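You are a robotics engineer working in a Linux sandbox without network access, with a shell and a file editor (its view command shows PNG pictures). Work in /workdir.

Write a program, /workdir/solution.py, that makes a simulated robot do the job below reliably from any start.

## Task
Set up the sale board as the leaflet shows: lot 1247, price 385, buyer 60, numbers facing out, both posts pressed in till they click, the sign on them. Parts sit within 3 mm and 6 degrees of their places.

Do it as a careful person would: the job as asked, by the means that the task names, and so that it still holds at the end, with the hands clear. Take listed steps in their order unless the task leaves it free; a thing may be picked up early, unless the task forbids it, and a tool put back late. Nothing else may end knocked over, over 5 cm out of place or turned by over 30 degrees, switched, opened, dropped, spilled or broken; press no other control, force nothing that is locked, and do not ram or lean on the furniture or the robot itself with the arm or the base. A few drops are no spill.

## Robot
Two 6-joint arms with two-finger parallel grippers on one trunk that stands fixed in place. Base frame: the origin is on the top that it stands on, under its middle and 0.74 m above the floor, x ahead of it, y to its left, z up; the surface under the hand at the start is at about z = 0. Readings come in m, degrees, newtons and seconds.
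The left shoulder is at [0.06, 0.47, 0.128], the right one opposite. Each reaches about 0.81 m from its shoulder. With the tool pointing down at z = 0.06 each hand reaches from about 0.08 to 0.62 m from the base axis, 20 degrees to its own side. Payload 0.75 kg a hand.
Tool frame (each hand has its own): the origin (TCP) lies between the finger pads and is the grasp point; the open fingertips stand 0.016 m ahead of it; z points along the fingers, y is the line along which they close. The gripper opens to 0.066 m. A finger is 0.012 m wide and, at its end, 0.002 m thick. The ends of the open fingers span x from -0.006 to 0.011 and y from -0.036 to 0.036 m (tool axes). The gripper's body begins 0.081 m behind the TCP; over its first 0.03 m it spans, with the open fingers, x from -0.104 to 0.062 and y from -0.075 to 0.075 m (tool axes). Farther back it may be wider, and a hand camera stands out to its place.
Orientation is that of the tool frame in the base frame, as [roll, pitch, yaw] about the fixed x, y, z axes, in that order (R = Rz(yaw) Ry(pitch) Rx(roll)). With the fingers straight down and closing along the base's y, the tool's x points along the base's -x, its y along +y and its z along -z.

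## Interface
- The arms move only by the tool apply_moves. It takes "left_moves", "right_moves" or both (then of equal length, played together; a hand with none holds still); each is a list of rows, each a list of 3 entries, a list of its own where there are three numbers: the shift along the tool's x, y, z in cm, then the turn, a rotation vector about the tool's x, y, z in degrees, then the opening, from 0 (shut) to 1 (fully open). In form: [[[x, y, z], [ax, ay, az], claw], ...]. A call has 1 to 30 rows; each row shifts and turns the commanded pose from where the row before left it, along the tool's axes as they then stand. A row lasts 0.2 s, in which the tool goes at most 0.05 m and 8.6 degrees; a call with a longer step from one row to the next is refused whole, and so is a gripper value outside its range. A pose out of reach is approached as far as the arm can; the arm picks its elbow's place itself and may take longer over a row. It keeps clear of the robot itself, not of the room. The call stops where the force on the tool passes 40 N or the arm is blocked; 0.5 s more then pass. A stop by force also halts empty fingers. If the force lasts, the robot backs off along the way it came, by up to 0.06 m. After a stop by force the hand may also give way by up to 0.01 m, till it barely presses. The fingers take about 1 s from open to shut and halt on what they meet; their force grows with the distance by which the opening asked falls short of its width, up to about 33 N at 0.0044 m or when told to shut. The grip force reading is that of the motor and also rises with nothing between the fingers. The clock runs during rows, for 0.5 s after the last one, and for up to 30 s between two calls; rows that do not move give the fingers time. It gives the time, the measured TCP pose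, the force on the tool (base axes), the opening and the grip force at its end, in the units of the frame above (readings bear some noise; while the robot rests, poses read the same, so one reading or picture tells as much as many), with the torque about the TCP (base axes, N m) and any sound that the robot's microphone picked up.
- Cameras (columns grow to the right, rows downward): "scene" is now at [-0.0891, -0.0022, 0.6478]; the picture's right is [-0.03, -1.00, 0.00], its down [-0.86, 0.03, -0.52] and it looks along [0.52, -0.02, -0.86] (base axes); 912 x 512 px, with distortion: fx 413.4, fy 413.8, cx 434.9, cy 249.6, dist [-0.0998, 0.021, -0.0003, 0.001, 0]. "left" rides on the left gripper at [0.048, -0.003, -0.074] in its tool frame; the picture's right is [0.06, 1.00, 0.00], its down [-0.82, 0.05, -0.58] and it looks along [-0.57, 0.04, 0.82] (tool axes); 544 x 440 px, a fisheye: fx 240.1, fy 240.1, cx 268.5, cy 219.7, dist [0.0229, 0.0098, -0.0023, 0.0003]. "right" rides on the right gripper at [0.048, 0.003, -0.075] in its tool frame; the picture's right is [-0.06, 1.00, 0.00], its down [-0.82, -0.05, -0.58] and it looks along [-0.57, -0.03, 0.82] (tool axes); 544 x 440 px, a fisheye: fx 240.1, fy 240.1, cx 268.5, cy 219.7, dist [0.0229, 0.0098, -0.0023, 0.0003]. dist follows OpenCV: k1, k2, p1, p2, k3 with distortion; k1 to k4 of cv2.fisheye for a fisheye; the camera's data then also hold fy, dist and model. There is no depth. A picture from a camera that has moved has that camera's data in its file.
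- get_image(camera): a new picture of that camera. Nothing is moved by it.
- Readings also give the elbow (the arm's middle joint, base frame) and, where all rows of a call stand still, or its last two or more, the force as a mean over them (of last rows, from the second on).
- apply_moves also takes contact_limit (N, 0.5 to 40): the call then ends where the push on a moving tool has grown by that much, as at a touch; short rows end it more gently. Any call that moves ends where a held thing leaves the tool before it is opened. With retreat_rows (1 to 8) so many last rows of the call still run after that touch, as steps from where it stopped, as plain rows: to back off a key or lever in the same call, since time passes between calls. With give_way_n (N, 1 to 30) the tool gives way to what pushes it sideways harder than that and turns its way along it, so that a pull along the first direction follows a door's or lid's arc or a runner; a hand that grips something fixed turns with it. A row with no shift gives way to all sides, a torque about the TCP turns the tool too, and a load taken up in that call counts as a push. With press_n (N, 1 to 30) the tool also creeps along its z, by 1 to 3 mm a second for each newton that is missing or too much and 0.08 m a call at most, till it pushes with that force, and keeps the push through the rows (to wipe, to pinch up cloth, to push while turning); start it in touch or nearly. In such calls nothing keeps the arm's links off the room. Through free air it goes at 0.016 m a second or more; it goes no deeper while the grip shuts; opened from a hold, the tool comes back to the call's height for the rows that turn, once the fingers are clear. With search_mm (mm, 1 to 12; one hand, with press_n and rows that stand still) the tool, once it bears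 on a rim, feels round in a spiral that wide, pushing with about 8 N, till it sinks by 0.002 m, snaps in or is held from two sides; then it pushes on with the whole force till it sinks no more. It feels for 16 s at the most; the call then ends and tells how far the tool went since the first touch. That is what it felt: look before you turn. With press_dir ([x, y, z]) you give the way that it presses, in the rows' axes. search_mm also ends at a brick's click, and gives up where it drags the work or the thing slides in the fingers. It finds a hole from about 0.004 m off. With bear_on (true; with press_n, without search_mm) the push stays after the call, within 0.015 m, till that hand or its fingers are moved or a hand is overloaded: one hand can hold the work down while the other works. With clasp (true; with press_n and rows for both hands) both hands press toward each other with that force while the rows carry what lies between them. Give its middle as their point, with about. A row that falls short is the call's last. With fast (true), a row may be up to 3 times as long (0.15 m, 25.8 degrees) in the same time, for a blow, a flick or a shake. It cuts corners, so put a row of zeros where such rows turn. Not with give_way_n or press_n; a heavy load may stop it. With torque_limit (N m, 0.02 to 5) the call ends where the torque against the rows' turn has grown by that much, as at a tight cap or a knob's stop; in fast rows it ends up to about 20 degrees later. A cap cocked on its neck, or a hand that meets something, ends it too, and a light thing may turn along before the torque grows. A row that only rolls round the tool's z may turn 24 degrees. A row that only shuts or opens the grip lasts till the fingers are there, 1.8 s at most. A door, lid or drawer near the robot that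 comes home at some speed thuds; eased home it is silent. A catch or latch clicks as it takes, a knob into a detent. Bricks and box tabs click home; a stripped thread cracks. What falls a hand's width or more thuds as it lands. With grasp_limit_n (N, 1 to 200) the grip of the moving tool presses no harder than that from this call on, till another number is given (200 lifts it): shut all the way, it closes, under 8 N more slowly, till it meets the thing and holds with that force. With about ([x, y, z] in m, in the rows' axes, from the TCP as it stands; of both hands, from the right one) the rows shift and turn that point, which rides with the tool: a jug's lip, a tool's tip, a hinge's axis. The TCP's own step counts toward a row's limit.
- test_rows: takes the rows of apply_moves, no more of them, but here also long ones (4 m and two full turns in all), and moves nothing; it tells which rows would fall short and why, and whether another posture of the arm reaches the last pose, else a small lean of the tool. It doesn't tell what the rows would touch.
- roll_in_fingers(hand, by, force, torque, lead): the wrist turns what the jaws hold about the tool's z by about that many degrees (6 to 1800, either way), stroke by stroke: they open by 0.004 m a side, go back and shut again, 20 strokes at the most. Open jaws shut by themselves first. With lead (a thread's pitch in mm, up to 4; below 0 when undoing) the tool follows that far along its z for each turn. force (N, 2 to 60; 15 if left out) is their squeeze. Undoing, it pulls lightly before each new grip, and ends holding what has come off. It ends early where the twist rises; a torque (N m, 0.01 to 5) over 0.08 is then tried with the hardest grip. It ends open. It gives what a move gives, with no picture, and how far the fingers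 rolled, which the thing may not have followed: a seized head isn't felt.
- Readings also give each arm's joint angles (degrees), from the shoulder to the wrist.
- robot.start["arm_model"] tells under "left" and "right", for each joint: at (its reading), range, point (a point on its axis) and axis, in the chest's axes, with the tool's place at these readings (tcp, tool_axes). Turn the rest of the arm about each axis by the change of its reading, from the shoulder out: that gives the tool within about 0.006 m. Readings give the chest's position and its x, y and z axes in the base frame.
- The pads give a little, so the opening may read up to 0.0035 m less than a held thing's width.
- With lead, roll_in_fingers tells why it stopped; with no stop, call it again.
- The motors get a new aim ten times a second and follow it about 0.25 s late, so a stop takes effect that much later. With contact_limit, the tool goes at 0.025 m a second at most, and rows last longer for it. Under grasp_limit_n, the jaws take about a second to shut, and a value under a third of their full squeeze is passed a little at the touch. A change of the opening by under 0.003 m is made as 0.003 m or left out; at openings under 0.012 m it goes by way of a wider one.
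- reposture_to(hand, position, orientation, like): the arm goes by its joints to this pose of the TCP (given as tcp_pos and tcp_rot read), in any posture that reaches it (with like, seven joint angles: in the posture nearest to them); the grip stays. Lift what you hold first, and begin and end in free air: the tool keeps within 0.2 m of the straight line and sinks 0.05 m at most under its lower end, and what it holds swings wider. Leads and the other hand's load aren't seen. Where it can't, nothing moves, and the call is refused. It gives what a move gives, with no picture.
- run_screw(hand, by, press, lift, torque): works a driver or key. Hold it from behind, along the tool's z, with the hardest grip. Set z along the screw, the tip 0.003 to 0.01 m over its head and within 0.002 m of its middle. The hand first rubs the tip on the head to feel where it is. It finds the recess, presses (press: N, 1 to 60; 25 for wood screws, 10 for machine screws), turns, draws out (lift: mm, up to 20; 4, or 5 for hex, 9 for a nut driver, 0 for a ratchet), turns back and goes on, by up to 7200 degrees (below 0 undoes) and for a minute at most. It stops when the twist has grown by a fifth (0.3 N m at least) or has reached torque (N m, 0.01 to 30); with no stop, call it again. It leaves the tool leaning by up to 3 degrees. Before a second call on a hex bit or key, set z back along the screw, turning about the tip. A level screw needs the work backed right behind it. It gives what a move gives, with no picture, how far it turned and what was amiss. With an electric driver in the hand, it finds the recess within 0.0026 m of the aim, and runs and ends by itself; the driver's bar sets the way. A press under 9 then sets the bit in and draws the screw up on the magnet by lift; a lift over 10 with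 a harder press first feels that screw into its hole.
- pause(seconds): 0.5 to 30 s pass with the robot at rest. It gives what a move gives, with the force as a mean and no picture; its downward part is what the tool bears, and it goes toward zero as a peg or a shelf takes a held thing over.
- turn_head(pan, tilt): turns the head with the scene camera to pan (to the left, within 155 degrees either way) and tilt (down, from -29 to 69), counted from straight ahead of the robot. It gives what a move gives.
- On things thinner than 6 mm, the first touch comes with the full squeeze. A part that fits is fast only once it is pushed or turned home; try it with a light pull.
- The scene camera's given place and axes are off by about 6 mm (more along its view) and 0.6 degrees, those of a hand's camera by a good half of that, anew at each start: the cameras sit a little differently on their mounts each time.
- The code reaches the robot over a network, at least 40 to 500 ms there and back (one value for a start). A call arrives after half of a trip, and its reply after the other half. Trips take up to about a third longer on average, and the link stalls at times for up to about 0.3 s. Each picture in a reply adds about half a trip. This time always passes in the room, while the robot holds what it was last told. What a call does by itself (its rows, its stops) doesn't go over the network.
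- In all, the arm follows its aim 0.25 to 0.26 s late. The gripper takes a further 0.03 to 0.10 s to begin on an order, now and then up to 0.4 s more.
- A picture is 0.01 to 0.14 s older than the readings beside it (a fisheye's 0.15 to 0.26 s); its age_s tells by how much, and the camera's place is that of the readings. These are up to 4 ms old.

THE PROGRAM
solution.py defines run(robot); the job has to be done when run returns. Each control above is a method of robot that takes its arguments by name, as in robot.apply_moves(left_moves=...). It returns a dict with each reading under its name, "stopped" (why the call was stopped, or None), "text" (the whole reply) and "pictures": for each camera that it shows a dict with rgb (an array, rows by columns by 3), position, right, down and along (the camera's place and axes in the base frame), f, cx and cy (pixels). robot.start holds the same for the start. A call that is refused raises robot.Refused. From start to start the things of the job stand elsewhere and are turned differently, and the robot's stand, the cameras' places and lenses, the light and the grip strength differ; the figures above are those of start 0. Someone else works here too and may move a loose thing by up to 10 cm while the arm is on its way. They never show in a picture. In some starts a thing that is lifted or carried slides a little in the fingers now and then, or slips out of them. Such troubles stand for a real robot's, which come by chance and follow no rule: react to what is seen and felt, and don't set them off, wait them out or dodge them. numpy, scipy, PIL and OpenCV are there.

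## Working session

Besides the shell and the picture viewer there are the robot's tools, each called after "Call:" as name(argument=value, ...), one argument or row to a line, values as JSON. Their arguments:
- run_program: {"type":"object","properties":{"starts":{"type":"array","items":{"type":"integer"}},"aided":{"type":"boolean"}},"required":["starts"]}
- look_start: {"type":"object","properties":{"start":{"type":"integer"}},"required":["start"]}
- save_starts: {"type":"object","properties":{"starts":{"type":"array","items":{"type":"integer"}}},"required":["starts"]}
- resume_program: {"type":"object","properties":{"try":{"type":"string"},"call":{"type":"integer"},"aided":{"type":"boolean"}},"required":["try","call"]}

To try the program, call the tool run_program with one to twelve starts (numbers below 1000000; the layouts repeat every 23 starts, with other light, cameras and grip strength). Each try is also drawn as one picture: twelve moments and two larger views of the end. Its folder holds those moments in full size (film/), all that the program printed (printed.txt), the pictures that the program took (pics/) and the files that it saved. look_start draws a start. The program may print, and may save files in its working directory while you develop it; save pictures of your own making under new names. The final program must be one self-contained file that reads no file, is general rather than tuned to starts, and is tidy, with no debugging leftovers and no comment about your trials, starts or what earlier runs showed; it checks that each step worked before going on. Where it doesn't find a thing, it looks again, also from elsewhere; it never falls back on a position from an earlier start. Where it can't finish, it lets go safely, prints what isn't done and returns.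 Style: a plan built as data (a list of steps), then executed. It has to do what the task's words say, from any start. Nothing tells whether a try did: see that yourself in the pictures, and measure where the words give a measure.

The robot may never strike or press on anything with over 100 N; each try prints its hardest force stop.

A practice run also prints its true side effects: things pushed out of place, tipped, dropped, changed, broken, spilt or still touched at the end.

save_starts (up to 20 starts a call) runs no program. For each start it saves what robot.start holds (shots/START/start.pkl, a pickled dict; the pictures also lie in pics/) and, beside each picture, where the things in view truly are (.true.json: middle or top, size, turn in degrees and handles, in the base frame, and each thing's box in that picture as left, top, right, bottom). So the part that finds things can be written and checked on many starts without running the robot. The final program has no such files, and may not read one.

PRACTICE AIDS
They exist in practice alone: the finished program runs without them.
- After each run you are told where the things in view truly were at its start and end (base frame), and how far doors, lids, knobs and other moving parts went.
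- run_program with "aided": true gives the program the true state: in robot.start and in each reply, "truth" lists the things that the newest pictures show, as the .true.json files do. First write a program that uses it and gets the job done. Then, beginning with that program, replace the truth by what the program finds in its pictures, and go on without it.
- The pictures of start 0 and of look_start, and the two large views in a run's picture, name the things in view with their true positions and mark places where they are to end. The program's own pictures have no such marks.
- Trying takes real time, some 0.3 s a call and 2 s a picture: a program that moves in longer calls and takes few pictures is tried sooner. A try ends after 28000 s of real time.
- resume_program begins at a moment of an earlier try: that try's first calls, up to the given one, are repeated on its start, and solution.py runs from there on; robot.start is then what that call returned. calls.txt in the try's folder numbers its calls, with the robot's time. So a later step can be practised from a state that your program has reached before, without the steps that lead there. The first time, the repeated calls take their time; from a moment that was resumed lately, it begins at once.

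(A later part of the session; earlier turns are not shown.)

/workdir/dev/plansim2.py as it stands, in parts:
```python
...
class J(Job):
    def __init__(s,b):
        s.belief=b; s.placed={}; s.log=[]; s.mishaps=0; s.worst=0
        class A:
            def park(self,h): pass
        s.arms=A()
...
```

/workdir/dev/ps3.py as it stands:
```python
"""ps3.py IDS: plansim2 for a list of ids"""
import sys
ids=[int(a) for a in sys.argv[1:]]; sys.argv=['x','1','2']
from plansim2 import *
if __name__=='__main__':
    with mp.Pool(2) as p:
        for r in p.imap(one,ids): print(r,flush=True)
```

```bash
cd /workdir; cat src/40_belief.py
```

```text
# ---------------------------------------------------------------- what is where

SHAPES = dict(board=BOARD, leaflet=LEAFLET, sign=SIGN, holder=HOLDER, post=POST, **BLOCKS)
STOCK = dict(board=1, leaflet=1, sign=1, holder=1, post=2, **{paint: len(DIGITS[paint]) for paint in DIGITS})
LIGHT = ('sign', 'post', *DIGITS)
# The seats that a thing offers to each kind of thing.
SEATS = dict(holder=dict(post=[shift(x * MM, 0, 4 * MM) for x in (-28, 28)]),
             board=dict(post=[shift(x * MM, y * MM, (z - POST_DEPTH) * MM) for x, y, z in HOLES],
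                        sign=[shift(0, HOLES[0][1] * MM, (HOLES[0][2] - POST_DEPTH + POST_SHOULDER) * MM)],
                        **{paint: [shift(x * MM, y * MM, (z - POCKET_DEPTH) * MM) for x, y, z in row]
                           for paint, row in POCKETS.items()}))


def spread(x, y, z, about_x, about_y, about_z):
    return np.array([x * MM, y * MM, z * MM, about_x * DEG, about_y * DEG, about_z * DEG])


def on_table(millimetres, degrees):
    return spread(millimetres, millimetres, .2, .15, .15, degrees)


def seated(shape):
    return spread(.5, .5, .5, 1.2, min(.018 / shape.high[0], 1.2), .03 / shape.high[0])


def cocked(shape):
    return spread(8, 1, 5, 2, min(.45 / shape.high[0], 20), 2)


SCENE_ERROR, MOUNT_ERROR = spread(5, 5, 9, .6, .6, .6), spread(2.5, 2.5, 5, .4, .4, .4)
JOINT_ERROR = np.array([.8, .8, .8, 2.5, 2.5, 2.5]) * DEG
SAG_ERROR = np.array([.01, .15, .2, 1.2, 1.2, .01]) * DEG
SLACK = np.array([.08, .08, .1, .22, .22, .22]) * DEG


def weight_moments(hand, q):
    """The moments (N m) of the arm's own weight about its joints."""
    _, shoulder, elbow, roll, pitch, _, _ = links(hand, q)
    masses = [(.8, shoulder @ pose(.7 * ELBOW)), (.8, elbow @ shift(z=.15)), (.9, pitch @ shift(z=.09))]
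    moments = np.zeros(q.shape)
    for joint, frame, axis, first in ((1, shoulder, 1, 0), (2, elbow, 1, 1), (3, roll, 2, 2), (4, pitch, 1, 2)):
        lever = sum(mass * (at - frame)[..., :3, 3] for mass, at in masses[first:])
        moments[..., joint] = (np.cross(lever, -9.8 * UP) * frame[..., :3, axis]).sum(-1)
    return moments


def tool_reading(reply, hand):
    return pose(reply[hand + '_tcp_pos'], Rotation.from_euler('xyz', reply[hand + '_tcp_rot'], True).as_matrix())


def convincing(kind, fit, more=0):
    """Whether a fit is good enough; very plain edges make up for an odd colour, unless more is asked."""
    if fit is None or fit.count < 10 + 80 * more:
        return False
    least_edges, least_fill = dict(leaflet=(.45, .5), post=(.5, .45), sign=(.55, .25)).get(kind, (.55, .5))
    painted = fit.fill > (least_fill / 3 if fit.edges > .8 and not more else least_fill)
    return painted and fit.edges > least_edges + more and fit.u @ fit.u < 40


def find_on_mat(view, kind, rests, known):
    """The best fit of a thing to pixels that no known body explains: its pose laid flat, and as fitted."""
    shape, solids, fits = SHAPES[kind], Solids(known), []
    size = norm(shape.high - shape.low)
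    for rest in rests:
        for T in likely_poses(view, shape, rest, known):
            root = carry(inv(T) @ pose(apply(T, shape.middle)[0])) * spread(
                2 + 15 * size, 2 + 15 * size, 3, .7, .7, 2 + .5 / size)
            fit = fit_shape(view, shape, T, known, root, tries=1)
            if convincing(kind, fit, .1) and solids.distance(apply(fit.pose, shape.centres)).min() > 3 * MM:
                fits.append((fit.edges + .3 * fit.fill, fit, rest))
    if not fits:
        return None
    _, fit, rest = max(fits, key=lambda entry: entry[0])
    flat = fit.pose @ inv(rest)
    return shift(*flat[:2, 3]) @ turn(2, np.arctan2(flat[1, 0], flat[0, 0])) @ rest, fit.pose


class Thing:
    """A thing, posed relative to its parent: the table (None), a hand or another thing.
    It is upset once it may lie anyhow, snug while it is sure to sit in a seat of its parent, and fast once it
    has clicked home there."""

    def __init__(self, kind, row):
        self.kind, self.shape, self.row = kind, SHAPES[kind], row
        self.name = kind + ' block' * (kind in DIGITS)
        self.parent, self.relative, self.prints, self.stops = None, np.eye(4), {}, []
        self.found = self.upset = self.snug = self.fast = False

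    @property
    def known(self):
        return self.found and (not isinstance(self.parent, Thing) or self.parent.known)

    def odds(self):
        """The log odds of each of a block's digits (columns) in each of its turnovers (rows)."""
        odds = np.zeros((len(TURNOVERS), len(DIGITS[self.kind]))) - [[0], [0], [3], [3]]
        for (turnover, _), (_, read) in self.prints.items():
            odds[turnover] += read
        return odds


class Belief:
    """A Kalman filter. Its state has rows of six: the scene camera's error; for each arm the errors of its
    camera's mount, of its joints' zeros, of their sag and of their slack; then each thing's error."""

    ARM_ROWS = dict(left=1, right=5)

    def __init__(self, start):
        kinds = [kind for kind, count in STOCK.items() for _ in range(count)]
        self.stock = [Thing(kind, 9 + n) for n, kind in enumerate(kinds)]
        self.board, self.leaflet, _, holder, *posts = self.stock[:6]
        self.balances, self.mat, self.looks = {}, None, dict.fromkeys(HANDS, 0)
        self.angles, self.openings, self.mounts, self.snags = {}, {}, {}, []
        errors = np.concatenate([SCENE_ERROR] + 2 * [MOUNT_ERROR, JOINT_ERROR, SAG_ERROR, SLACK])
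        self.x, self.P = np.zeros((9 + len(kinds), 6)), np.diag(np.pad(errors, (0, 6 * len(kinds))) ** 2)
        self.read(start)
        for hand in HANDS:
            self.mounts[hand] = inv(tool_reading(start, hand)) @ View(hand, start['pictures'][hand], self.balances).told
        for post, seat in zip(posts, SEATS['holder']['post']):
            self.set(post, holder, seat, spread(.7, .7, .5, 1, 1, .1))
            post.snug = True

    @property
    def things(self):
        return [thing for thing in self.stock if thing.known]

    @property
    def held(self):
        return next((thing for thing in self.things if thing.parent in HANDS), None)

    def read(self, reply):
        """Takes in the arms' readings; the slack of an arm that has moved is known less well."""
        for hand in HANDS:
            angles = inverse(hand, tool_reading(reply, hand))
            kept = np.exp(-norm(angles - self.angles.get(hand, angles)) / .6)
            row = self.ARM_ROWS[hand] + 3
            span = slice(6 * row, 6 * row + 6)
            self.x[row] *= kept
            self.P[span] *= kept
            self.P[:, span] *= kept
            self.P[span, span] += (1 - kept ** 2) * np.diag(SLACK ** 2)
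            self.angles[hand], self.openings[hand] = angles, reply[hand + '_gripper_width']

    def joint_error(self, hand, q, x=None):
        x, row = self.x if x is None else x, self.ARM_ROWS[hand]
        return x[..., row + 1, :] + x[..., row + 2, :] * weight_moments(hand, q) + x[..., row + 3, :]

    def joints(self, hand, x=None):
        return self.angles[hand] + self.joint_error(hand, self.angles[hand], x)

    def where(self, what, x=None):
        """The true pose of a thing, of a hand's tool or of the table (None)."""
        x = self.x if x is None else x
        if what is None:
            return np.eye(4)
        if what in HANDS:
            return forward(what, self.joints(what, x))
        return self.where(what.parent, x) @ what.relative @ twist(x[..., what.row, :])

    def eye(self, view, x):
        if view.camera in HANDS:
            return self.where(view.camera, x) @ self.mounts[view.camera] @ twist(x[..., self.ARM_ROWS[view.camera], :])
        return view.told @ twist(x[..., 0, :])

    def all(self, kind):
        return [thing for thing in self.things if thing.kind == kind]

    def bodies(self, without=()):
        """Every thing and the robot, without the given things and arms."""
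        bodies = [(thing.shape, self.where(thing)) for thing in self.things if thing not in without]
        for hand in set(HANDS) - set(without):
            bodies += arm_bodies(hand, self.joints(hand), self.openings[hand])
        return bodies + [(BODY, np.eye(4))]

    def linearise(self, function):
        """A pose that depends on the state, its derivative and a square root of its covariance."""
        T = function(self.x)
        H = untwist(inv(T) @ function(self.x + 1e-6 * np.eye(self.x.size).reshape(-1, *self.x.shape))).T / 1e-6
        return T, H, np.linalg.cholesky(H @ self.P @ H.T + np.diag(spread(.05, .05, .05, .02, .02, .02) ** 2))

    def absorb(self, H, root, u, information):
        gain = np.linalg.solve(root, H @ self.P).T
        self.x += (gain @ u).reshape(-1, 6)
        self.P -= gain @ (np.eye(6) - np.linalg.inv(np.eye(6) + information)) @ gain.T
        for thing in self.stock:
            thing.relative = thing.relative @ twist(self.x[thing.row])
        self.x[9:] = 0

    def loosen(self, thing, amount, frame=None):
        """Adds doubt to a thing's pose, along and about the axes of a frame. If none is given, it lies at the
        thing's middle and has the thing's own axes if that is in a seat, else the base's."""
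        T, span = self.where(thing), slice(6 * thing.row, 6 * thing.row + 6)
        if frame is None:
            frame = pose(apply(T, thing.shape.middle)[0], T[:3, :3] if isinstance(thing.parent, Thing) else np.eye(3))
        root = carry(inv(T) @ frame) * amount
        self.P[span, span] += root @ root.T

    def set(self, thing, parent, relative, amount):
        """Gives a thing a pose that owes nothing to what was known of it."""
        span = slice(6 * thing.row, 6 * thing.row + 6)
        thing.parent, thing.relative, thing.found = parent, relative, True
        self.P[span] = self.P[:, span] = 0
        self.loosen(thing, amount)

    def hand_over(self, thing, parent):
        """Gives a thing another parent and keeps what is known of its pose."""
        thing.relative, H, _ = self.linearise(lambda x: inv(self.where(parent, x)) @ self.where(thing, x))
        thing.parent, thing.snug, F = parent, False, np.eye(self.x.size)
        F[6 * thing.row:6 * thing.row + 6] = H
        self.P = F @ self.P @ F.T

    def insist(self, function, amount):
        """Takes in that a pose which depends on the state is the identity, within an amount."""
        T, H, root = self.linearise(function)
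        A = root / amount[:, None]
        self.absorb(H, root, np.linalg.solve(np.eye(6) + A.T @ A, A.T @ (untwist(inv(T)) / amount)), A.T @ A)

    def fit(self, view, shape, where, others, guess=None):
        """Fits a shape whose pose depends on the state; gives the fit and what it takes to absorb it."""
        view.eye = self.eye(view, self.x)
        T, H, root = self.linearise(lambda x: inv(self.eye(view, x)) @ where(x))
        return fit_shape(view, shape, view.eye @ T, others, root, guess), H, root

    def sight(self, view, thing, guess=None):
        """Like fit, for a thing. The fit is None if the thing is hidden, or a post seen end on, which mirrors."""
        fit, H, root = self.fit(view, thing.shape, lambda x: self.where(thing, x), self.bodies([thing]), guess)
        thing.fit = fit  #dev
        sight_line = unit(apply(inv(self.where(thing)), view.eye[:3, 3])[0] - thing.shape.middle)
        end_on = thing.kind == 'post' and abs(sight_line[2]) > np.cos(13 * DEG)
        return fit if fit and fit.count >= 14 and not end_on else None, H, root

    def track(self, view, thing, guess=None, more=0):
        """Whether a thing shows at its place; if so, the state is corrected by it."""
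        fit, H, root = self.sight(view, thing, guess)
        if convincing(thing.kind, fit, more):
            self.absorb(H, root, fit.u, fit.information)
        return convincing(thing.kind, fit, more)

    def upsets(self, thing):
        """The ever larger ways in which a thing may have left its pose, each as the arguments of loosen."""
        if thing.parent in HANDS:
            return [(spread(.7, .7, 8, .3, .3, .3),), (spread(6, .5, 9, 1, 15, 1), self.where(thing.parent) @ pose(PAD))]
        if thing.parent:
            return [(spread(2, 2, 4, 3, 3, 3),), (cocked(thing.shape),), (spread(4, 4, 8, 9, 9, 5),)]
        return [(spread(7, 7, 1.2, .15, .15, .6 / norm(thing.shape.high)),)]

    def follow(self, view, thing):
        """Like track, but the thing may have slid or been nudged. One that has plainly left its place is lost."""
        fit, H, root = self.sight(view, thing)
        if fit is None:
            return False
        usual = chosen = self.P
        held = thing.parent in HANDS
        for size, upset in enumerate(self.upsets(thing)):
            if thing.snug or convincing(thing.kind, fit) and (fit.edges > .8 or fit.count < 40):
                break
            self.P = usual.copy()
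            self.loosen(thing, *upset)
            wider = self.sight(view, thing)
            note('miss', view.camera, thing.kind, thing.row, upset[0][4] / DEG, [f and (f.count, round(f.edges, 2), round(f.fill, 2), round(f.u @ f.u)) for f in (fit, wider[0])]) if not convincing(thing.kind, fit) or merit(wider[0]) > merit(fit) + .1 else 0  #dev
            margin = .24 if held and chosen is usual else .1 * (size + convincing(thing.kind, fit))
            if convincing(thing.kind, wider[0], .1 * held) and merit(wider[0]) > merit(fit) + margin:
                (fit, H, root), chosen = wider, self.P
        self.P = chosen
        thing.fit = fit  #dev
        if convincing(thing.kind, fit):
            self.absorb(H, root, fit.u, fit.information)
            return True
        gone = fit.fill < .25 and fit.count > 20 or fit.count > 50 and thing.parent is None
        if gone and fit.edges < .45 and not (held or thing.fast or thing is self.leaflet):
            self.lose(thing)
        return held and fit.edges > (.4 if fit.fill > .9 else .7)

    def lose(self, thing):
        note('lost', thing.kind, thing.row)  #dev
        thing.parent, thing.prints, thing.stops, thing.upset = None, {}, [], thing.kind in LIGHT
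        thing.found = thing.snug = False

    def discover(self, view, thing):
        """Seeks a missing thing on the mat; one that was upset also lying down, and in the vacant seats."""
        view.eye = self.eye(view, self.x)
        rests = resting_poses(thing.shape)[::2] if thing.upset else [np.eye(4)]
        if found := find_on_mat(view, thing.kind, rests, self.bodies()):
            self.set(thing, None, found[0], on_table(25, 15))
            self.track(view, thing, found[1])
            note('found', view.camera, thing.kind, thing.row, found[0][:3, 3], found[0][2, :3], round(thing.fit.edges, 2), round(thing.fit.fill, 2)) if thing.fit else 0  #dev
            return True
        for parent in self.things if thing.upset else ():
            for seat in SEATS.get(parent.kind, {}).get(thing.kind, ()):
                if not any(other.parent is parent and norm((other.relative - seat)[:3, 3]) < .01 for other in self.things):
                    for amount in (spread(1.5, 1.5, 4, 3, 6, 2), cocked(thing.shape)):
                        self.set(thing, parent, seat, amount)
                        if self.track(view, thing, more=.3):
                            return True
                    thing.parent, thing.found = None, False
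        return False

    def observe(self, view):
        """Follows the known things, seeks the missing ones and reads the blocks; gives the things seen."""
        if view.camera in HANDS:
            self.angles[view.camera] = inverse(view.camera, view.told @ inv(self.mounts[view.camera]))
            self.looks[view.camera] += 1
            if self.looks[view.camera] <= 2:
                self.learn_fingers(view)
        followed = [thing for thing in self.stock if thing is not self.leaflet or view.camera == 'scene']
        seen, absent = [thing for thing in followed if thing.known and self.follow(view, thing)], set()
        for thing in self.stock:
            if thing.found or thing.kind in absent:
                continue
            if self.discover(view, thing):
                seen.append(thing)
            else:
                absent.add(thing.kind)
        for thing in seen:
            if thing.kind in DIGITS and not thing.snug:
                self.read_block(view, thing)
        return seen

    def read_block(self, view, block):
        """Reads a block's faces where this picture shows them more finely than those before."""
        view.eye, T, others = self.eye(view, self.x), self.where(block), Solids(self.bodies([block]))
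        for key in np.ndindex(len(TURNOVERS), len(PRINTS)):
            detail, read = read_print(view, block.kind, T @ TURNOVERS[key[0]], *PRINTS[key[1]], others)
            if detail > .95 * block.prints.get(key, (0, 0))[0]:
                block.prints[key] = detail, read

    def identify(self, paint, digit):
        """The block that bears a digit, its turnover, the log odds of this and the block next most likely."""
        blocks, column = self.all(paint), DIGITS[paint].index(digit)
        odds, cases = [block.odds() for block in blocks], {}
        for columns in itertools.permutations(range(len(DIGITS[paint])), len(blocks)):
            total = sum(table[:, k].max() for table, k in zip(odds, columns))
            found = {(None, 0): total}
            if column in columns:
                n = columns.index(column)
                found = {(blocks[n], k): total + v - odds[n][:, column].max() for k, v in enumerate(odds[n][:, column])}
            cases.update({case: max(value, cases.get(case, -np.inf)) for case, value in found.items()})
        ranked = sorted(cases, key=cases.get, reverse=True) + [(None, 0)]
        return *ranked[0], cases[ranked[0]] - cases[ranked[1]], ranked[1][0]

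    def learn_fingers(self, view):
        """Corrects the camera's mount by the outlines of its hand's fingertips."""
        hand = view.camera
        for side in (-1, 1):
            slide = shift(y=side * self.openings[hand] / 2)
            rest = Shape([(corners, 'robot') for corners in FINGERS[side].corners[1:]])
            others = self.bodies([hand]) + [(rest, self.where(hand) @ slide)]
            fit, H, root = self.fit(view, FINGERTIPS[side], lambda x: self.where(hand, x) @ slide, others)
            if fit and fit.edges > .6:
                self.absorb(H, root, fit.u, fit.information / 2)

    def learn_mat(self, view):
        """The mat's rectangle, from the green pixels that hang together with its middle."""
        green = cv2.morphologyEx(view.hues[MAT].astype(np.uint8), cv2.MORPH_OPEN, np.ones((5, 5), np.uint8))
        _, labels, stats, _ = cv2.connectedComponentsWithStats(green)
        large = stats[:, cv2.CC_STAT_AREA] > .1 * stats[1:, cv2.CC_STAT_AREA].max()
        spots = view.on_level(view.rays(np.argwhere(large[labels] & (labels > 0))[::5, ::-1]), 0)
        (x0, y0, _), (x1, y1, _) = np.percentile(spots, (.1, 99.9), 0) / MM
        self.mat = view.mat = box(x0, x1, y0, y1, 0, 0)[::2]
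```

```bash
cd /workdir; cat src/30_view.py src/35_digits.py; cat dev/p_slide.py
```

```text
# ---------------------------------------------------------------- pictures

# Where a pixel may show each paint, by the logarithms of red and of blue over green, and by its green.
HUES = dict(mat=lambda r, b, g: (r < -.13) & (b < .03) & (g > 30),
            wood=lambda r, b, g: (b < -.2) & (r > .03 - .25 * b),
            white=lambda r, b, g: (abs(r + .03) < .11) & (abs(b + .055) < .125) & (g > 70),
            yellow=lambda r, b, g: (b < -.24) & (r > -.08) & (r < .07 - .22 * b),
            blue=lambda r, b, g: (r < -.15) & (b > .08),
            red=lambda r, b, g: (r > .3) & (b > -.25),
            brass=lambda r, b, g: (r > -.1) & (b < -.42),
            pine=lambda r, b, g: (r > 0) & (r < .34) & (b < -.15) & (b > -.8),
            robot=lambda r, b, g: (g < 70) & (abs(r) < .3) & (abs(b) < .3))
RANDOM = np.random.default_rng(0)

Marks = namedtuple('Marks', 'points pixels normals tints shades doubts shares')
Fit = namedtuple('Fit', 'pose u information count edges fill')


def tint_change(one, other):
    """The least change of tint between two paints. It is none if it is too slight to tell, and beside the dark
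    robot for the strong paints, whose tint spills over."""
    spills = 'robot' in (one, other) and bool({one, other} & {'yellow', 'blue', 'red'})
    changes = (unit(np.linspace(*PAINTS[one], 20))[:, None] - unit(np.linspace(*PAINTS[other], 20))).reshape(-1, 3)
    return changes[norm(changes).argmin()] * (norm(changes).min() > .04 and not spills)


TINT_CHANGES = np.array([[tint_change(one, other) for other in PAINTS] for one in PAINTS])


class View:
    """A picture with its lens, its colours balanced on the green mat. `eye` is its camera's pose."""

    def __init__(self, camera, picture, balances, mat=None):
        self.camera, self.fisheye, self.k = camera, picture['model'] == 'fisheye', np.array(picture['dist'], float)
        self.focal, self.centre = np.array([picture['f'], picture['fy']]), np.array([picture['cx'], picture['cy']])
        axes = Rotation.from_matrix(np.c_[picture['right'], picture['down'], picture['along']])
        self.eye = self.told = pose(picture['position'], axes.as_matrix())
        rgb = cv2.GaussianBlur(picture['rgb'].astype(np.float32), (0, 0), .7) + 1
        r, g, b = rgb.transpose(2, 0, 1)
        green = (g * g > 1.25 * r * b) & (g > 1.05 * r) & (g > b) & (g > 40)
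        if green.mean() > (.2 if camera in balances else .02):
            balances[camera] = (PALETTE[MAT, 0] / np.median(rgb[green], 0)).astype(np.float32)
        self.rgb = rgb * balances.get(camera, 1)
        r, g, b = self.rgb.transpose(2, 0, 1)
        r, b = np.log(r / g), np.log(b / g)
        self.hues = np.array([HUES[paint](r, b, g) for paint in PAINTS])
        self.size, self.slopes, self.mat = np.array(g.shape[::-1]), {}, mat

    def project(self, points):
        """The pixels of points in the base frame; those outside the field get pixels far off."""
        p, k = (points - self.eye[:3, 3]) @ self.eye[:3, :3], self.k
        inside = p[..., 2:] > (.47 if self.fisheye else .4) * norm(p)[..., None]
        xy = p[..., :2] / np.where(inside, p[..., 2:], 1)
        r2 = (xy * xy).sum(-1, keepdims=True) + 1e-18
        if self.fisheye:
            angle = np.arctan(np.sqrt(r2))
            xy = xy * angle * np.polyval([*k[::-1], 1], angle * angle) / np.sqrt(r2)
        else:
            xy = xy * (np.polyval([k[4], k[1], k[0], 1], r2) + 2 * (xy @ k[[3, 2]])[..., None]) + r2 * k[[3, 2]]
        return np.where(inside, xy * self.focal + self.centre, -1e4)

    def rays(self, pixels):
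        matrix = np.array([[self.focal[0], 0, self.centre[0]], [0, self.focal[1], self.centre[1]], [0, 0, 1]])
        xy = (cv2.fisheye if self.fisheye else cv2).undistortPoints(pixels[:, None].astype(float), matrix, self.k)
        return unit(np.c_[xy[:, 0], np.ones(len(xy))]) @ self.eye[:3, :3].T

    def on_level(self, rays, height):
        """Where rays meet the level at that height."""
        return self.eye[:3, 3] + rays * (height - self.eye[2, 3]) / np.minimum(rays[..., 2:], -1e-3)

    def over_mat(self, points):
        return ((points > self.mat.min(0)) & (points < self.mat.max(0)))[..., :2].all(-1)

    def holds(self, pixels, margin=4):
        return ((pixels > margin) & (pixels < self.size - 1 - margin)).all(-1)

    def cells(self, pixels):
        """The rows and columns of pixels, for indexing."""
        nearest = np.clip(np.round(pixels), 0, self.size - 1).astype(int)
        return nearest[..., 1], nearest[..., 0]

    def colours(self, pixels):
        x, y = np.moveaxis(pixels.astype(np.float32), -1, 0)
        return cv2.remap(self.rgb, x, y, cv2.INTER_LINEAR, borderMode=cv2.BORDER_REPLICATE)

    def slope(self, blur):
        """The slopes, along the columns and the rows, of the blurred picture's tint and of its shade."""
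        if blur not in self.slopes:
            soft = cv2.GaussianBlur(self.rgb, (0, 0), blur)
            soft = np.dstack([unit(soft), np.log(norm(soft) + 20)])
            self.slopes[blur] = np.stack([cv2.Sobel(soft, -1, 1, 0), cv2.Sobel(soft, -1, 0, 1)], 2) * (blur / 3.2)
        return self.slopes[blur]

    def cover(self, corners):
        """The pixels that a convex solid covers."""
        chords = corners[:, None, None] + np.linspace(0, .5, 7)[:, None] * (corners - corners[:, None])[:, :, None]
        pixels = self.project(chords.reshape(-1, 3))
        pixels, mask = pixels[pixels[:, 0] > -1e3], np.zeros(self.size[::-1], np.uint8)
        if len(pixels) > 2:
            cv2.fillConvexPoly(mask, cv2.convexHull(np.round(pixels).astype(np.int32)), 1)
        return cv2.dilate(mask, np.ones((5, 5), np.uint8)) > 0


def anneal(score, first, jitter, rounds):
    """Hill climbing by a swarm, in steps that halve from round to round; gives the swarm, the best first."""
    swarm = first
    for n in range(rounds):
        best = swarm[np.argsort(-score(swarm, n))[:len(first) // 25]]
        swarm = np.vstack([best, *(best + RANDOM.normal(size=(12,) + best.shape) * jitter / 2 ** n)])
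    return swarm[np.argsort(-score(swarm, rounds))]


def edge_marks(view, shape, T, others):
    """Points on those edges of a shape that should show. Each has the change of tint expected across it, the
    weights of a rise and of a fall in shade, the variance of its place and its share in fixing each axis."""
    origin, focal = view.eye[:3, 3], view.focal[0]
    a, b, one, other = shape.edges.transpose(1, 0, 2)
    eye = apply(inv(T), origin)[0]
    facing = (((eye - a) * one).sum(1) > 0).astype(int) + (((eye - a) * other).sum(1) > 0)
    rim = np.arange(len(a)) >= len(shape.edge_paints)
    shown = (facing == 1) | (facing == 2) & (rim | ((one * other).sum(1) < .8))
    lengths = shown * norm(np.cross(unit(eye - a), unit(eye - b))) * focal
    counts = np.diff(np.round(np.cumsum(lengths / 4)), prepend=0).astype(int)
    edge = np.repeat(np.arange(len(a)), counts)
    along = (np.arange(len(edge)) - np.repeat(np.cumsum(counts) - counts, counts) + .5) / counts[edge]
    bisector, grazed = one + other, unit(np.cross(b - a, eye - a))
    grazed = np.where(facing[:, None] == 1, grazed * np.sign((grazed * bisector).sum(1))[:, None], unit(bisector))
    eased = shape.eased * (grazed - 2 * bisector / norm(bisector)[:, None] ** 2)
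    points = (a + eased)[edge] + (b - a)[edge] * along[:, None]
    inside = view.holds(view.project(apply(T, points)))
    edge, points = edge[inside], points[inside]

    spots, tangents = apply(T, points), unit((b - a)[edge]) @ T[:3, :3].T
    rays, ranges, pixels = unit(spots - origin), norm(spots - origin), view.project(spots)
    across = unit(np.cross(rays, tangents))
    normals = unit(view.project(spots + 1e-5 * tangents) - pixels)[:, ::-1] * (-1, 1)
    normals *= np.sign(((view.project(spots + 1e-5 * across) - pixels) * normals).sum(1))[:, None]
    fan = unit(rays + np.array([0, 2, -2])[:, None, None] * across / focal)
    fan[0] = unit(apply(T, points + (.1 * MM * bisector - eased)[edge]) - origin)
    depth, owner, paint, colour = (v.reshape(3, len(edge), *v.shape[1:])
                                   for v in Solids([(shape, T)] + others).cast(origin, fan.reshape(-1, 3)))
    beyond = (owner < 0) & ~view.over_mat(view.on_level(fan, 0))
    paint[beyond], colour[beyond] = WHITE, ROOM_COLOUR
    hidden = (depth[0] < ranges - 1.5 * MM) | ((owner > 0) & (depth < ranges))[1:].any(0)
    rim = rim[edge]
    hidden |= rim & ((depth < ranges - 12 * MM) | (owner > 0))[1:].any(0)
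    inward = (np.cross(T[:3, 2], tangents) * across).sum(1) > 0
    colour[1, rim & inward] *= .6
    colour[2, rim & ~inward] *= .6
    tints, rises = TINT_CHANGES[paint[1], paint[2]], norm(colour[1]) > norm(colour[2])
    shades = np.maximum(np.c_[rises, ~rises], .7 * (paint[1:] != WOOD).any(0)[:, None])
    keep = ~hidden & (tints.any(1) | (norm(colour[1] - colour[2]) > 35) & ~beyond[1:].any(0))
    doubts = .4 ** 2 + np.bincount(edge[keep], minlength=len(a))[edge] * (.25 ** 2 + (.2 * MM * focal / ranges) ** 2)
    shares = (1 - unit(b - a)[edge] ** 2) * np.where((owner[1] == 0) != (owner[2] == 0), 1, .4)[:, None]
    return Marks(*(v[keep] for v in (points, pixels, normals, tints, shades, doubts, shares)))


def find_edges(view, marks, reach):
    """For each mark: the pixel of the best matching edge across it, and how plain that edge is (0 to 1).
    Where the tint should change, an edge counts only as far as it does."""
    steps = np.arange(-reach - 2, reach + 2.1, .5)
    across = marks.pixels[:, None] + steps[:, None] * marks.normals[:, None]
    tangents = marks.normals[:, None, ::-1] * (-1, 1)
    profile = sum(view.colours(across + s * tangents) for s in (-1.3, 0, 1.3)) / 3
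    tint, wanted = (unit(profile) * unit(marks.tints)[:, None]).sum(2), norm(marks.tints)[:, None]
    change, rise = profile[:, 4:-2] - profile[:, 2:-4], norm(profile[:, 4:-2]) - norm(profile[:, 2:-4])
    tinted = norm(change) * np.clip((tint[:, 6:] - tint[:, :-6]) / (.35 * wanted + 1e-9), 0, 1)
    slope = .85 * np.where(wanted > 0, tinted, np.maximum(rise * marks.shades[:, :1], -rise * marks.shades[:, 1:]))
    before, here, after, steps = slope[:, :-2], slope[:, 1:-1], slope[:, 2:], steps[4:-4]
    worth = ((here >= before) & (here > after)) * np.clip(here, 0, 25) * np.exp(-.5 * (steps / (.8 * reach)) ** 2)
    best = np.arange(len(worth)), worth.argmax(1)
    bow = np.minimum(before[best] - 2 * here[best] + after[best], -1e-6)
    offsets = steps[best[1]] + .25 * np.clip((before[best] - after[best]) / bow, -1, 1)
    return marks.pixels + offsets[:, None] * marks.normals, np.clip((here[best] - 2) / 10, 0, 1) * (worth[best] > 0)


def colour_fill(view, shape, T, others):
    """The share of a shape's pixels that have the paint expected there, or None if too little of it shows."""
    spots = apply(T, np.vstack([RANDOM.dirichlet(np.full(len(corners), 2 / len(corners)), count) @ corners
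                                for corners, count in zip(shape.corners, np.where(shape.radii < .15, 150, 700))]))
    spots = spots[view.holds(view.project(spots))]
    _, owner, paint, _ = Solids([(shape, T)] + others).cast(view.eye[:3, 3], unit(spots - view.eye[:3, 3]))
    own = owner == 0
    return view.hues[(paint[own], *view.cells(view.project(spots[own])))].mean() if own.sum() > 25 else None


def merit(fit):
    return fit.edges + .2 * fit.fill - .004 * fit.u @ fit.u - 2 / fit.count if fit else -np.inf


def fit_shape(view, shape, T, others, root, guess=None, tries=3):
    """Fits the pose T @ twist(root @ u) to the picture, where u is standard normal beforehand."""
    def pixels_at(u, points):
        return view.project(apply(T @ twist(u @ root.T), points))

    def sensitivity(u, marks):
        moved = pixels_at(u + 1e-4 * np.eye(6), marks.points) - pixels_at(u, marks.points)
        return np.clip((moved * marks.normals).sum(-1).T / 1e-4, -300, 300)

    def match(swarm, n):
        pixels = pixels_at(swarm, few.points)
        slopes = view.slope(2 ** int(np.clip(np.log2(spread) - 1 - n, 0, 3)))[view.cells(pixels)]
        steps = np.einsum('snac,na->snc', slopes, few.normals)
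        tinted = np.tanh(1.5 * (steps[..., :3] * few.tints).sum(-1) / (norm(few.tints) ** 2 + 1e-9))
        shaded = np.tanh(3 * np.maximum(steps[..., 3] * few.shades[:, 0], -steps[..., 3] * few.shades[:, 1]))
        found = np.where(few.tints.any(1), tinted * (.7 + .3 * shaded), .6 * shaded)
        return (found * view.holds(pixels)).mean(1) - .003 * (swarm ** 2).sum(1)

    def refine(u):
        for reach in (4, 3, 2):
            marks = edge_marks(view, shape, T @ twist(root @ u), others)
            if len(marks.points) < 8:
                return None
            found, plain = find_edges(view, marks, reach)
            misses, J, step = ((marks.pixels - found) * marks.normals).sum(1), sensitivity(u, marks), np.zeros(6)
            for _ in range(6):
                weights = plain / marks.doubts / (1 + ((misses + J @ step) / (.4 * reach)) ** 2) ** 2
                information = J.T * weights @ J
                step = -np.linalg.solve(information + np.eye(6), J.T * weights @ misses + u)
            u = u + step
        fitted = T @ twist(root @ u)
        close = 1 + .25 * MM * view.focal[0] / norm(fitted[:3, 3] - view.eye[:3, 3])
        met = (plain > .15) & (abs(misses + J @ step) < close)
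        edges = ((met @ marks.shares + 3 * met.mean()) / (marks.shares.sum(0) + 3)).min()
        fill = colour_fill(view, shape, fitted, others)
        return None if fill is None else Fit(fitted, u, information, len(met), edges, fill)

    if guess is not None:
        return refine(np.linalg.solve(root, untwist(inv(T) @ guess)))
    marks = edge_marks(view, shape, T, others)
    if len(marks.points) < 8:
        return None
    few = Marks(*(v[::1 + len(marks.points) // 150] for v in marks))
    spread, best = np.percentile(norm(sensitivity(np.zeros(6), few)), 80), refine(np.zeros(6))
    for _ in range(tries if spread > 1.2 else 0):
        if best and best.edges > .9:
            break
        swarm = anneal(match, 1.2 * RANDOM.normal(size=(600, 6)), .6, int(min(np.log2(spread), 4)) + 1)
        best = max(best, refine(swarm[0]), key=merit)
    return best


def likely_poses(view, shape, rest, known):
    """Poses on the mat, the likeliest first, at which a shape explains pixels that the known bodies don't."""
    covered, evidence = np.zeros(view.hues.shape, bool), np.zeros(view.hues.shape, np.float32)
    for body, T in known:
        for corners, paint in zip(body.corners, body.paints):
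            covered[paint] |= view.cover(apply(T, corners))
    covered[WHITE] |= ~view.cover(view.mat)
    size = np.sort(shape.high - shape.low)
    inset = min(size[0] / 5, 10 * MM)
    for paint in set(shape.paints):
        signs = np.where(view.hues[paint] & ~covered[paint], 1., np.where(covered.any(0), 0., -1.))
        evidence[paint] = cv2.GaussianBlur(signs, (0, 0), 1)
    pixels = np.argwhere(evidence[shape.paints[0]] > 0)[:, ::-1]
    if len(pixels) < 15:
        return []
    middle = apply(rest, shape.middle)[0]
    spots = view.on_level(view.rays(pixels[RANDOM.integers(len(pixels), size=20000)]), middle[2])
    spots = spots[view.over_mat(spots)][:3000, :2]
    if len(spots) < 100:
        return []

    a, b, one, other = np.repeat(shape.edges[:len(shape.edge_paints)], 3, 0).transpose(1, 0, 2)
    points, paints = a + (b - a) * np.resize([.17, .5, .83], len(a))[:, None], np.repeat(shape.edge_paints, 3)
    outward, lengths = inset * unit(one + other), np.sqrt(norm(b - a))

    def poses_of(swarm):
        return pose(swarm * (1, 1, 0)) @ turn(2, swarm[:, 2]) @ shift(*-middle[:2]) @ rest

    def match(swarm, _):
        T = poses_of(swarm)
        toward = apply(inv(T), view.eye[:3, 3]) - points
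        outline = lengths * (((toward * one).sum(-1) > 0) != ((toward * other).sum(-1) > 0))
        inner, outer = (view.project(apply(T, points + s * outward)) for s in (-1, 1))
        gains = 1.5 * evidence[(paints, *view.cells(inner))] - evidence[(paints, *view.cells(outer))]
        return (gains * outline * view.holds(inner)).sum(1) / (outline.sum(1) + 1e-9)

    jitter = np.array([2 * inset, 2 * inset, 6 * inset / size[2]])
    swarm = anneal(match, np.c_[spots, RANDOM.uniform(-np.pi, np.pi, len(spots))], jitter, 3)
    swarm, picks = swarm[match(swarm, 0) > .4], []
    while len(swarm) and len(picks) < 8:
        picks.append(swarm[0])
        swarm = swarm[(norm(swarm[:, :2] - swarm[0, :2]) > 3 * inset) | (np.cos(swarm[:, 2] - swarm[0, 2]) < .9)]
    return poses_of(np.array(picks)) if picks else []
# ---------------------------------------------------------------- reading

def bitmap(bits, columns):
    return np.unpackbits(np.frombuffer(bytes.fromhex(bits), np.uint8)).reshape(-1, columns).astype(float)


# The sign's lettering, in cells of 3 mm.
LETTERING = bitmap('f071ffe707dfc78f387ce0733b230c7344999876e07bc3030c630739d877e0f9e3030c'
                   '6303b1d877e0f873030c6300f1d867e79f33032c6304d99976ff9fe787e7c7078f3ffc', 80)
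# The printed digits as bitmaps of 22 rows by 16 columns.
FONT = {'0': '07e01ff03ff83ffc7c3c7c3e781e781e781ef81ef81ef81e781e781e781e781e783e7c3c3ffc1ff80ff003c0',
        '1': '03c007e01fe03fe07be073e043e003e003e003e003e003e003e003e003e003e003e003e07fff7fff7fff0000',
        '2': '07e01ff83ffc3e3e7c1e781e001e001e003c007c00f801f003e007c00f801e003c007c007ffe7ffe7ffe0000',
        '3': '0fe01ff83ffc7c7c783e701e001e003c003c03f803f003f8007c003e001e001ef01ef81e7c3e7ffc3ff80fe0',
        '4': '007800fc00fc01fc03fc03bc073c0e3c0e3c1c3c183c383c703c703cf87effffffff007c003c003c003c0018',
        '5': '3ff87ffc7ff8780078007800780078007ff07ff87ffc783e003e001e001e001e001e703e7c7c7ff83ff00fe0',
        '6': '07f01ff81ffc3ffe7c3e7c0078007800fbf8fffcfffefc3ef81ef81ff81f781f7c1e7c3e3ffe1ffc0ff803e0',
        '7': '3ff87ffe7ffe3ffe003c003c0078007800f001e001e003c003c007c0078007800f800f000f000f000f000600',
        '8': '0fe01ff83ffc7c3e783e781e781e7c3e3e7c1ff81ff83ffc7c3e781ef81ef81ff81f781e7c3e3ffc1ff807e0',
        '9': '07e01ff83ffc7c7c783e781ef81ef81e781e781e7c3e3ffe3ffe0f9e001e001e001e783c7c7c3ff81ff00fc0'}
GLYPHS = {digit: np.pad(bitmap(bits, 16), 4) for digit, bits in FONT.items()}
DIGITS = dict(white='1247', yellow='3589', blue='06')
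# The four ways in which a block fills the same space, and its two printed faces, each with the size of a bitmap's cell.
TURNOVERS = np.array([np.eye(4), turn(2, np.pi)] + [shift(z=56 * MM) @ turn(axis, np.pi) for axis in (0, 1)])
PRINTS = ((shift(0, -.2 * MM, 56 * MM), .61 * MM), (shift(0, -9 * MM, 34.7 * MM) @ turn(0, 90 * DEG), 1.5 * MM))


def read_print(view, paint, T, face, cell, others):
    """How finely a face of the block at T is resolved, and for each digit its log odds against a blank face."""
    origin, P = view.eye[:3, 3], T @ face
    rows, columns = np.indices((30, 24))
    local = apply(face, np.c_[columns.ravel() - 11.5, 14.5 - rows.ravel(), np.zeros(rows.size)] * cell)
    spots, axes = apply(T, local), view.project(apply(P, np.array([[0, 0, 0], [cell, 0, 0], [0, -cell, 0]])))
    if unit(origin - P[:3, 3]) @ P[:3, 2] < .15 or not view.holds(axes).all():
        return 0, 0
    pixels, pitch = view.project(spots), (axes[1:] - axes[0]).T
    haze = np.linalg.inv(pitch.T @ pitch) * 1.2 ** 2 + .4 ** 2 * np.eye(2)
    blur = np.sqrt(np.diag(haze))
    border = abs(face[:3, :2]) @ (1.3 * blur * cell + .5 * MM) - abs(face[:3, 2])
    usable = (abs(local - BLOCKS[paint].middle) < (BLOCKS[paint].high - BLOCKS[paint].middle - border)).all(1)
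    usable &= view.holds(pixels)
    hidden = others.cast(origin, unit(spots - origin))[0] < norm(spots - origin) - 2 * MM
    usable &= cv2.dilate(hidden.reshape(30, 24).astype(np.uint8), np.ones((5, 5))).ravel() == 0
    if usable.mean() < .3 or view.hues[(list(PAINTS).index(paint), *view.cells(pixels[usable]))].mean() < .15:
        return 0, 0

    red = view.colours(pixels[None, usable])[0, :, 0]
    ink = red / (.6 * np.percentile(red, 95) + 60) if paint == 'blue' else -red / np.percentile(red, 85)
    shading = np.linalg.qr(np.c_[np.ones(rows.size), rows.ravel(), columns.ravel()][usable])[0]
    ink = ink - shading @ (shading.T @ ink)
    offsets = np.moveaxis(np.indices((17, 17))[::-1] - 8, 0, -1)
    slides = np.array(list(itertools.product(*np.outer(.5 * blur + .8 * MM / cell, [-1, -.5, 0, .5, 1]))))
    kernels = [np.exp(-.5 * ((offsets - s) @ np.linalg.inv(haze) * (offsets - s)).sum(-1)) for s in slides]
    glyphs = np.dstack([GLYPHS[digit] for digit in DIGITS[paint]])
    models = np.array([cv2.filter2D(glyphs, -1, k / k.sum(), borderType=0).reshape(rows.size, -1)[usable].T
                       for k in kernels])
    models -= models @ shading @ shading.T
    gains = np.clip(models @ ink / ((models ** 2).sum(-1) + 1e-9), .35, 1.1)
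    misfits = ((ink - gains[..., None] * models) ** 2).mean(-1).min(0)
    detail = usable.sum() / (2 * np.pi * np.sqrt(np.linalg.det(haze)) + 12)
    return detail, detail / 2 * np.log((ink.var() + .04 ** 2) / (misfits + .04 ** 2))


def upside_down(view, T):
    """Whether the lettering shows upside down on the sign at T."""
    rows, columns = np.indices(LETTERING.shape)
    side = np.sign(apply(inv(T), view.eye[:3, 3])[0, 1])
    pixels = view.project(apply(T, np.dstack([side * (118.5 - 3 * columns), 0 * rows + 9 * side, 34 - 3 * rows]) * MM))
    shown = view.holds(pixels)
    _, upright, inverted = np.corrcoef([view.colours(pixels)[shown, 1], LETTERING[shown], np.flip(LETTERING)[shown]])[0]
    note('lettering', upright, inverted)  #dev
    if not abs(upright - inverted) > .1:
        raise Trouble('the sign cannot be read')
    return inverted > upright
PLAN[:] = [PLAN[0]] + PLAN[-3:-1]
_lift, _slid = Job.lift, []


def _sliding(self, hand):
    _lift(self, hand)
    b, arms = self.belief, self.arms
    thing = b.held
    if thing and thing.kind == 'post' and len(_slid) < 2 and thing not in _slid:
        _slid.append(thing)
        note('SLIDE', len(_slid))
        zero = [[0, 0, 0], [0, 0, 0]]
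        arms.robot.apply_moves(**{hand + '_moves': [zero + [.33]]})
        if len(_slid) == 2:
            arms.claws[hand] = .33
            arms.line(hand, shift(z=.007) @ b.where(hand), free=False)
        arms.open_to(hand, 0)
Job.lift = _sliding
```

```bash
cd /workdir/dev; sed -i 's/s.mishaps=0; s.worst=0/s.mishaps=0; s.worst=0; s.cost=0/' plansim2.py; OMP_NUM_THREADS=1 timeout 550 python ps3.py 137 142
```

```text
137 ok    32s w 4 l0 | r0 | l1 | l1 | l2 | r2 | l3 | r4 | l2 | r0,P0 | r0,P0 | DRAG18,l4
142 ok    54s w11 l1 | DRAG11,l9,l0 | l6 | aside,l0,l0,l0 | l3 | r11,r3 | l2 | r7,r3 | l2 | r0,P0 | r1,P0 | l1
```

```bash
cd /workdir/dev; OMP_NUM_THREADS=1 timeout 570 python plansim2.py 0 23
```

```text
  0 ok    23s w 9 l8 | r0 | r0 | l7,r1 | r3 | r1 | l9,r2 | r2 | l7,r3 | r1,P0 | r0,P0 | l6
  1 ok    18s w 7 r3 | r0 | r1 | r7 | l2 | r2 | l7,r2 | r2 | l3 | r5,P0 | r0,P0 | l2
  2 ok    60s w16 l8,l0 | r0 | r0 | l0 | l1 | r16,l1 | l9,l1 | r13,l5 | l3 | r1,P1 | r0,P0 | DRAG19,l0
  3 ok    24s w 8 l5 | r0 | l8,l0 | l0 | l7,l3 | r7,l2 | l2 | r7,l3 | l2 | r0,P0 | r1,P0 | l2
  4 ok    36s w13 l4 | aside,l0,aside,l2,aside,l1,DRAG22,r5 | r13,l2 | l3 | l3 | r1 | l8,r1 | r2 | l9,r2 | r1,P0 | r3,P1 | l0
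  5 ok    28s w 9 r5 | r5,r1 | r0 | l5,r0 | l6 | l8,l1 | l2 | l1 | l1 | r8,P3 | r2,P0 | l9,r2
  6 ok    32s w13 l0 | r0 | r1 | l3 | l3 | r2 | l13,r8 | r1 | l12,r8,r1 | r1,P0 | r3,P0 | l0
  7 ok    19s w 9 l1 | r0 | r3 | r1 | l3 | r2 | l9,r5 | r2 | l8,r4 | r2,P0 | r0,P0 | l3
  8 ok    34s w 9 l1 | r0 | r0 | l1 | r7,r1 | r8,r1 | l7,l2 | r7 | l4 | r9,l0,P0 | r1,P0 | l0
  9 ok    50s w14 l5,l0 | r9,l3 | aside,l1,aside,l0,DRAG17,r5 | l0 | l2 | r14,r2 | l3 | r2 | l8,r1 | r2,P0 | r9,l1,P0 | l0
 10 ok    36s w13 l0 | r1 | r8,r1 | l0 | l3 | r2 | l13,r9,r3 | r3 | l13,r3 | r1,P0 | r7,P0 | l0
 11 ok    26s w11 l5,l1 | r0 | r0 | r11,r1 | r2 | r7,r2 | l6 | r3 | l2 | r0,P0 | r1,P0 | l1
 12 ok    43s w13 l1 | r0 | r2 | l13,r4 | l10,r6 | r2 | l13,r9,r2 | r5 | l9,r5 | r0,P0 | r10,P0 | l0
 13 ok    22s w 9 l1 | r1 | r3 | l6,r1 | l3 | r2 | l9,r3 | r1 | l7,r3 | r1,P0 | r0,P0 | l3
 14 ok    25s w 9 r7 | r0 | r0 | l0 | l8,l2 | r6,l1 | l9,l1 | r7,l2 | l2 | r0,P0 | r1,P0 | l9,r2
 15 ok    24s w 8 l8,r0 | r0 | r0 | l5,r0 | l6,r2 | r1 | r7 | r5 | l6,r1 | r2,P0 | r0,P0 | l6
 16 ok    21s w13 l2 | r4 | r1 | r1 | l6,l2 | r2 | l1 | r2 | l13,l1 | r0,P0 | r2,P0 | l9,r1
 17 ok    32s w10 l0 | r6,r0 | r0 | l4 | l7,l2 | r3 | l4 | r10,r2 | l3 | r6,P0 | r0,P0 | l1
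 18 ok    23s w12 r2 | r0 | r0 | l5,r0 | l9,r2 | r12,r1 | l6,r2 | r2 | l8,r1 | r3,P0 | r0,P0 | l6
 19 ok    23s w10 l5,r1 | r0 | r0 | l5,r1 | l8,l3 | r2 | l10,l3 | r8,r2 | l2 | r0,P0 | r0,P0 | l8,r0
 20 ok    27s w12 l5,l0 | r5,r0 | r0 | l3 | l9,r5 | r1 | l12,r2 | r1 | l10,r4 | r1,P0 | r1,P0 | l0
 21 ok    26s w10 l2 | r0 | r6 | r0 | l6,r1 | r8,r1 | l5,r2 | r1 | l6,r2 | r5,P0 | r0,P0 | l10,r2
 22 ok    28s w17 l3 | r1 | r6,l1 | l0 | l2 | r6,l2 | l1 | r7,l2 | l17,l1 | r0,P0 | r2,P0 | l1
```

```bash
cd /workdir; cat dev/hook.py; cat dev/n.sh; cat dev/chk.py; cat dev/t_nb2.py
```

```text
# ================= development hook (not in the final program) =================
import pickle as _pickle, time as _time, traceback as _traceback
_LOG = []
_STATE = {}


class _Logged:
    def __init__(self, robot):
        self._robot, self.start, self.Refused = robot, self._strip(robot.start), robot.Refused
        self._note('start', {}, robot.start)

    def _strip(self, reply):
        return {k: v for k, v in reply.items() if k != 'truth'}

    def _note(self, name, kw, reply):
        r = dict(reply) if isinstance(reply, dict) else reply
        if isinstance(r, dict) and r.get('pictures'):
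            r['pictures'] = {c: {k: (None if k == 'rgb' else v) for k, v in p.items()} for c, p in r['pictures'].items()}
        _LOG.append((name, kw, r))
        _STATE['n'] = len(_LOG) - 1
        if isinstance(r, dict):
            _STATE['t'] = r.get('t', _STATE.get('t'))
            if 'truth' in r: _STATE['truth'] = r['truth']

    def __getattr__(self, name):
        def call(**kw):
            try:
                reply = getattr(self._robot, name)(**kw)
            except self.Refused as e:
                self._note(name, kw, 'REFUSED ' + str(e)); note('REFUSED', name, e)
                raise
            self._note(name, kw, reply)
            odd = {k: v for k, v in reply.items() if (k in ('stopped', 'heard') or 'reach' in k) and v}
            if odd: note(name, odd)
            if len(_LOG) % 100 == 0: _pickle.dump(_LOG, open('log.pkl', 'wb'))
            return self._strip(reply)
        return call


def note(*a):
    with open('notes.txt', 'a') as f: print('[%s t=%s]' % (_STATE.get('n'), _STATE.get('t')), *a, file=f)


_WORDS = dict(zero='0', one='1', two='2', three='3', four='4', five='5', six='6', seven='7', eight='8', nine='9')


def audit(job, camera, seen):
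    _STATE['job'] = job
    b = job.belief
    _STATE.setdefault('snaps', []).append((_STATE['n'], camera, b.x.copy(), {h: b.where(h) for h in HANDS}, [(t.kind, t.row, b.where(t), t in seen, t.parent if t.parent in HANDS else t.parent and t.parent.kind) for t in b.things]))


def dump_belief(b):
    import copy
    d = copy.deepcopy({k: v for k, v in b.__dict__.items() if k not in ('stock', 'board', 'leaflet')})
    d['stock'] = [{k: (v.row if isinstance(v, Thing) else copy.deepcopy(v)) for k, v in t.__dict__.items() if k not in ('shape', 'fit')} for t in b.stock]
    return d


def before_look(job, camera):
    _STATE['job'] = job
    _STATE.setdefault('beliefs', {})[_STATE['n']] = dump_belief(job.belief)


_run = run


def run(robot):
    np.set_printoptions(precision=2, suppress=True, linewidth=200)
    t0 = _time.process_time()
    try:
        _run(_Logged(robot))
    except Exception:
        print(_traceback.format_exc())
    finally:
        print('calls', len(_LOG), 'pictures', sum(1 for e in _LOG if e[0] == 'get_image'), 't', _STATE.get('t'), 'cpu %.0f' % (_time.process_time() - t0))
        _pickle.dump(_LOG, open('log.pkl', 'wb')); _pickle.dump(_STATE.get('snaps'), open('snaps.pkl', 'wb'))
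        import gzip
        _pickle.dump(_STATE.get('beliefs'), gzip.open('beliefs.pkl.gz', 'wb', 1))
#!/bin/bash
# n.sh RUN START [grep args]: the notes of a try
f=/workdir/runs/$(printf %03d $1)_start$2/notes.txt; shift 2
sed 's/np.float64(\([^)]*\))/\1/g; s/  */ /g' $f | cut -c1-${W:-230} | grep "${@:-.}"
"""chk.py RUN: did each try do the job (by the last truth seen of each thing)? plus counts"""
import sys,glob,pickle,re,numpy as np
W=dict(one=('1',0,3),two=('2',0,2),four=('4',0,1),seven=('7',0,0),three=('3',1,2),eight=('8',1,1),five=('5',1,0),six=('6',2,1),zero=('0',2,0))
for run in sys.argv[1:]:
  for d in sorted(glob.glob(f'/workdir/runs/{int(run):03d}_start*'),key=lambda d:int(d.split('start')[1])):
    N=open(d+'/notes.txt').read()
    e=[float(x) for x in re.findall(r'entered (-?[\d.]+)',N)]
    tr=re.findall(r'\[(\d+) [^\]]*\] TROUBLE (.*)',N)
    print(d.split('/')[-1],'entries',len(e),'miss',sum(x<3.5 for x in e),'legs',N.count('====='),'lost',N.count('] lost'),'|','; '.join(f'{n} {t}' for n,t in tr)[:400])
"""how many lone blocks near the bases / pole can be gripped, by family of grips"""
import sys; sys.argv=['x','1','2']
from plansim2 import *
def fam(anchors,jaws,tilts=range(-70,71,10),rolls=(0,)):
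    out=[]
    for g in grips_on(BLOCKS['white'],[(a,0) for a in anchors],jaws,tilts):
        for r in rolls:
            out.append(g._replace(open=g.open@pose(PAD)@turn(0,r*DEG)@pose(-PAD),span=g.span+abs(r)*.35*MM))
    return out
Z=shift(z=.035); S=shift(z=.047)
F=dict(now=fam([Z],BLOCK_JAWS),tip=TIPPING_GRIPS); print(len(TIPPING_GRIPS))
b=world(13)
blk=b.all('white')[0]
for t in b.things:
    if t is not blk and t.kind!='leaflet': t.found=False
b.set(b.board,None,shift(.5,0,0),on_table(1,1))
R=np.random.default_rng(0)
rooms=[Room(b,h,[blk,o],arm_bodies(o,PARKED[o],FULL_OPENING)) for h,o in OTHER.items()]
def ok(T,gs):
    tools=T@np.array([g.open for g in gs]); sp=np.minimum(np.array([g.span for g in gs])+TAKING_ROOM,.066)
    for room in rooms:
        k=np.flatnonzero((leeway(room.hand,inverse(room.hand,stances(tools))).min(0)>0)&(tools[:,2,2]<-.05))
        if len(k) and np.isfinite(crowding(room,tools[k],sp[k])).any(): return True
    return False
for name in('base',):
    rows=[]
    while len(rows)<80:
        if name=='base':
            s=R.choice([-1,1]); a=R.uniform(85,112)*DEG; r=R.uniform(.131,.155); p=np.array([.06+r*np.cos(a),s*(.47-r*np.sin(a)),0])
        else:
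            a=R.uniform(-80,80)*DEG; r=R.uniform(.085,.12); p=np.array([r*np.cos(a),r*np.sin(a),0])
        if p[0]<.01: continue
        T=pose(p)@turn(2,R.uniform(0,np.pi))
        if Solids([(BODY,np.eye(4))]).distance(apply(T,BLOCKS['white'].outline)).min()<.003: continue
        n=ok(T,F['now']); rows.append([n]+[n or ok(T,F[k]) for k in list(F)[1:]]+[a/DEG,r*1e3])
    rows=np.array(rows,float)
    print(name,dict(zip(F,rows[:,:-2].mean(0).round(2).tolist())),'any',rows[:,:-2].max(1).mean())
    print(' fails now',sorted((int(a),int(r)) for a,r in rows[rows[:,0]==0][:,-2:]))
    print(' fails all',sorted((int(a),int(r)) for a,r in rows[rows[:,:-2].max(1)==0][:,-2:]))
```

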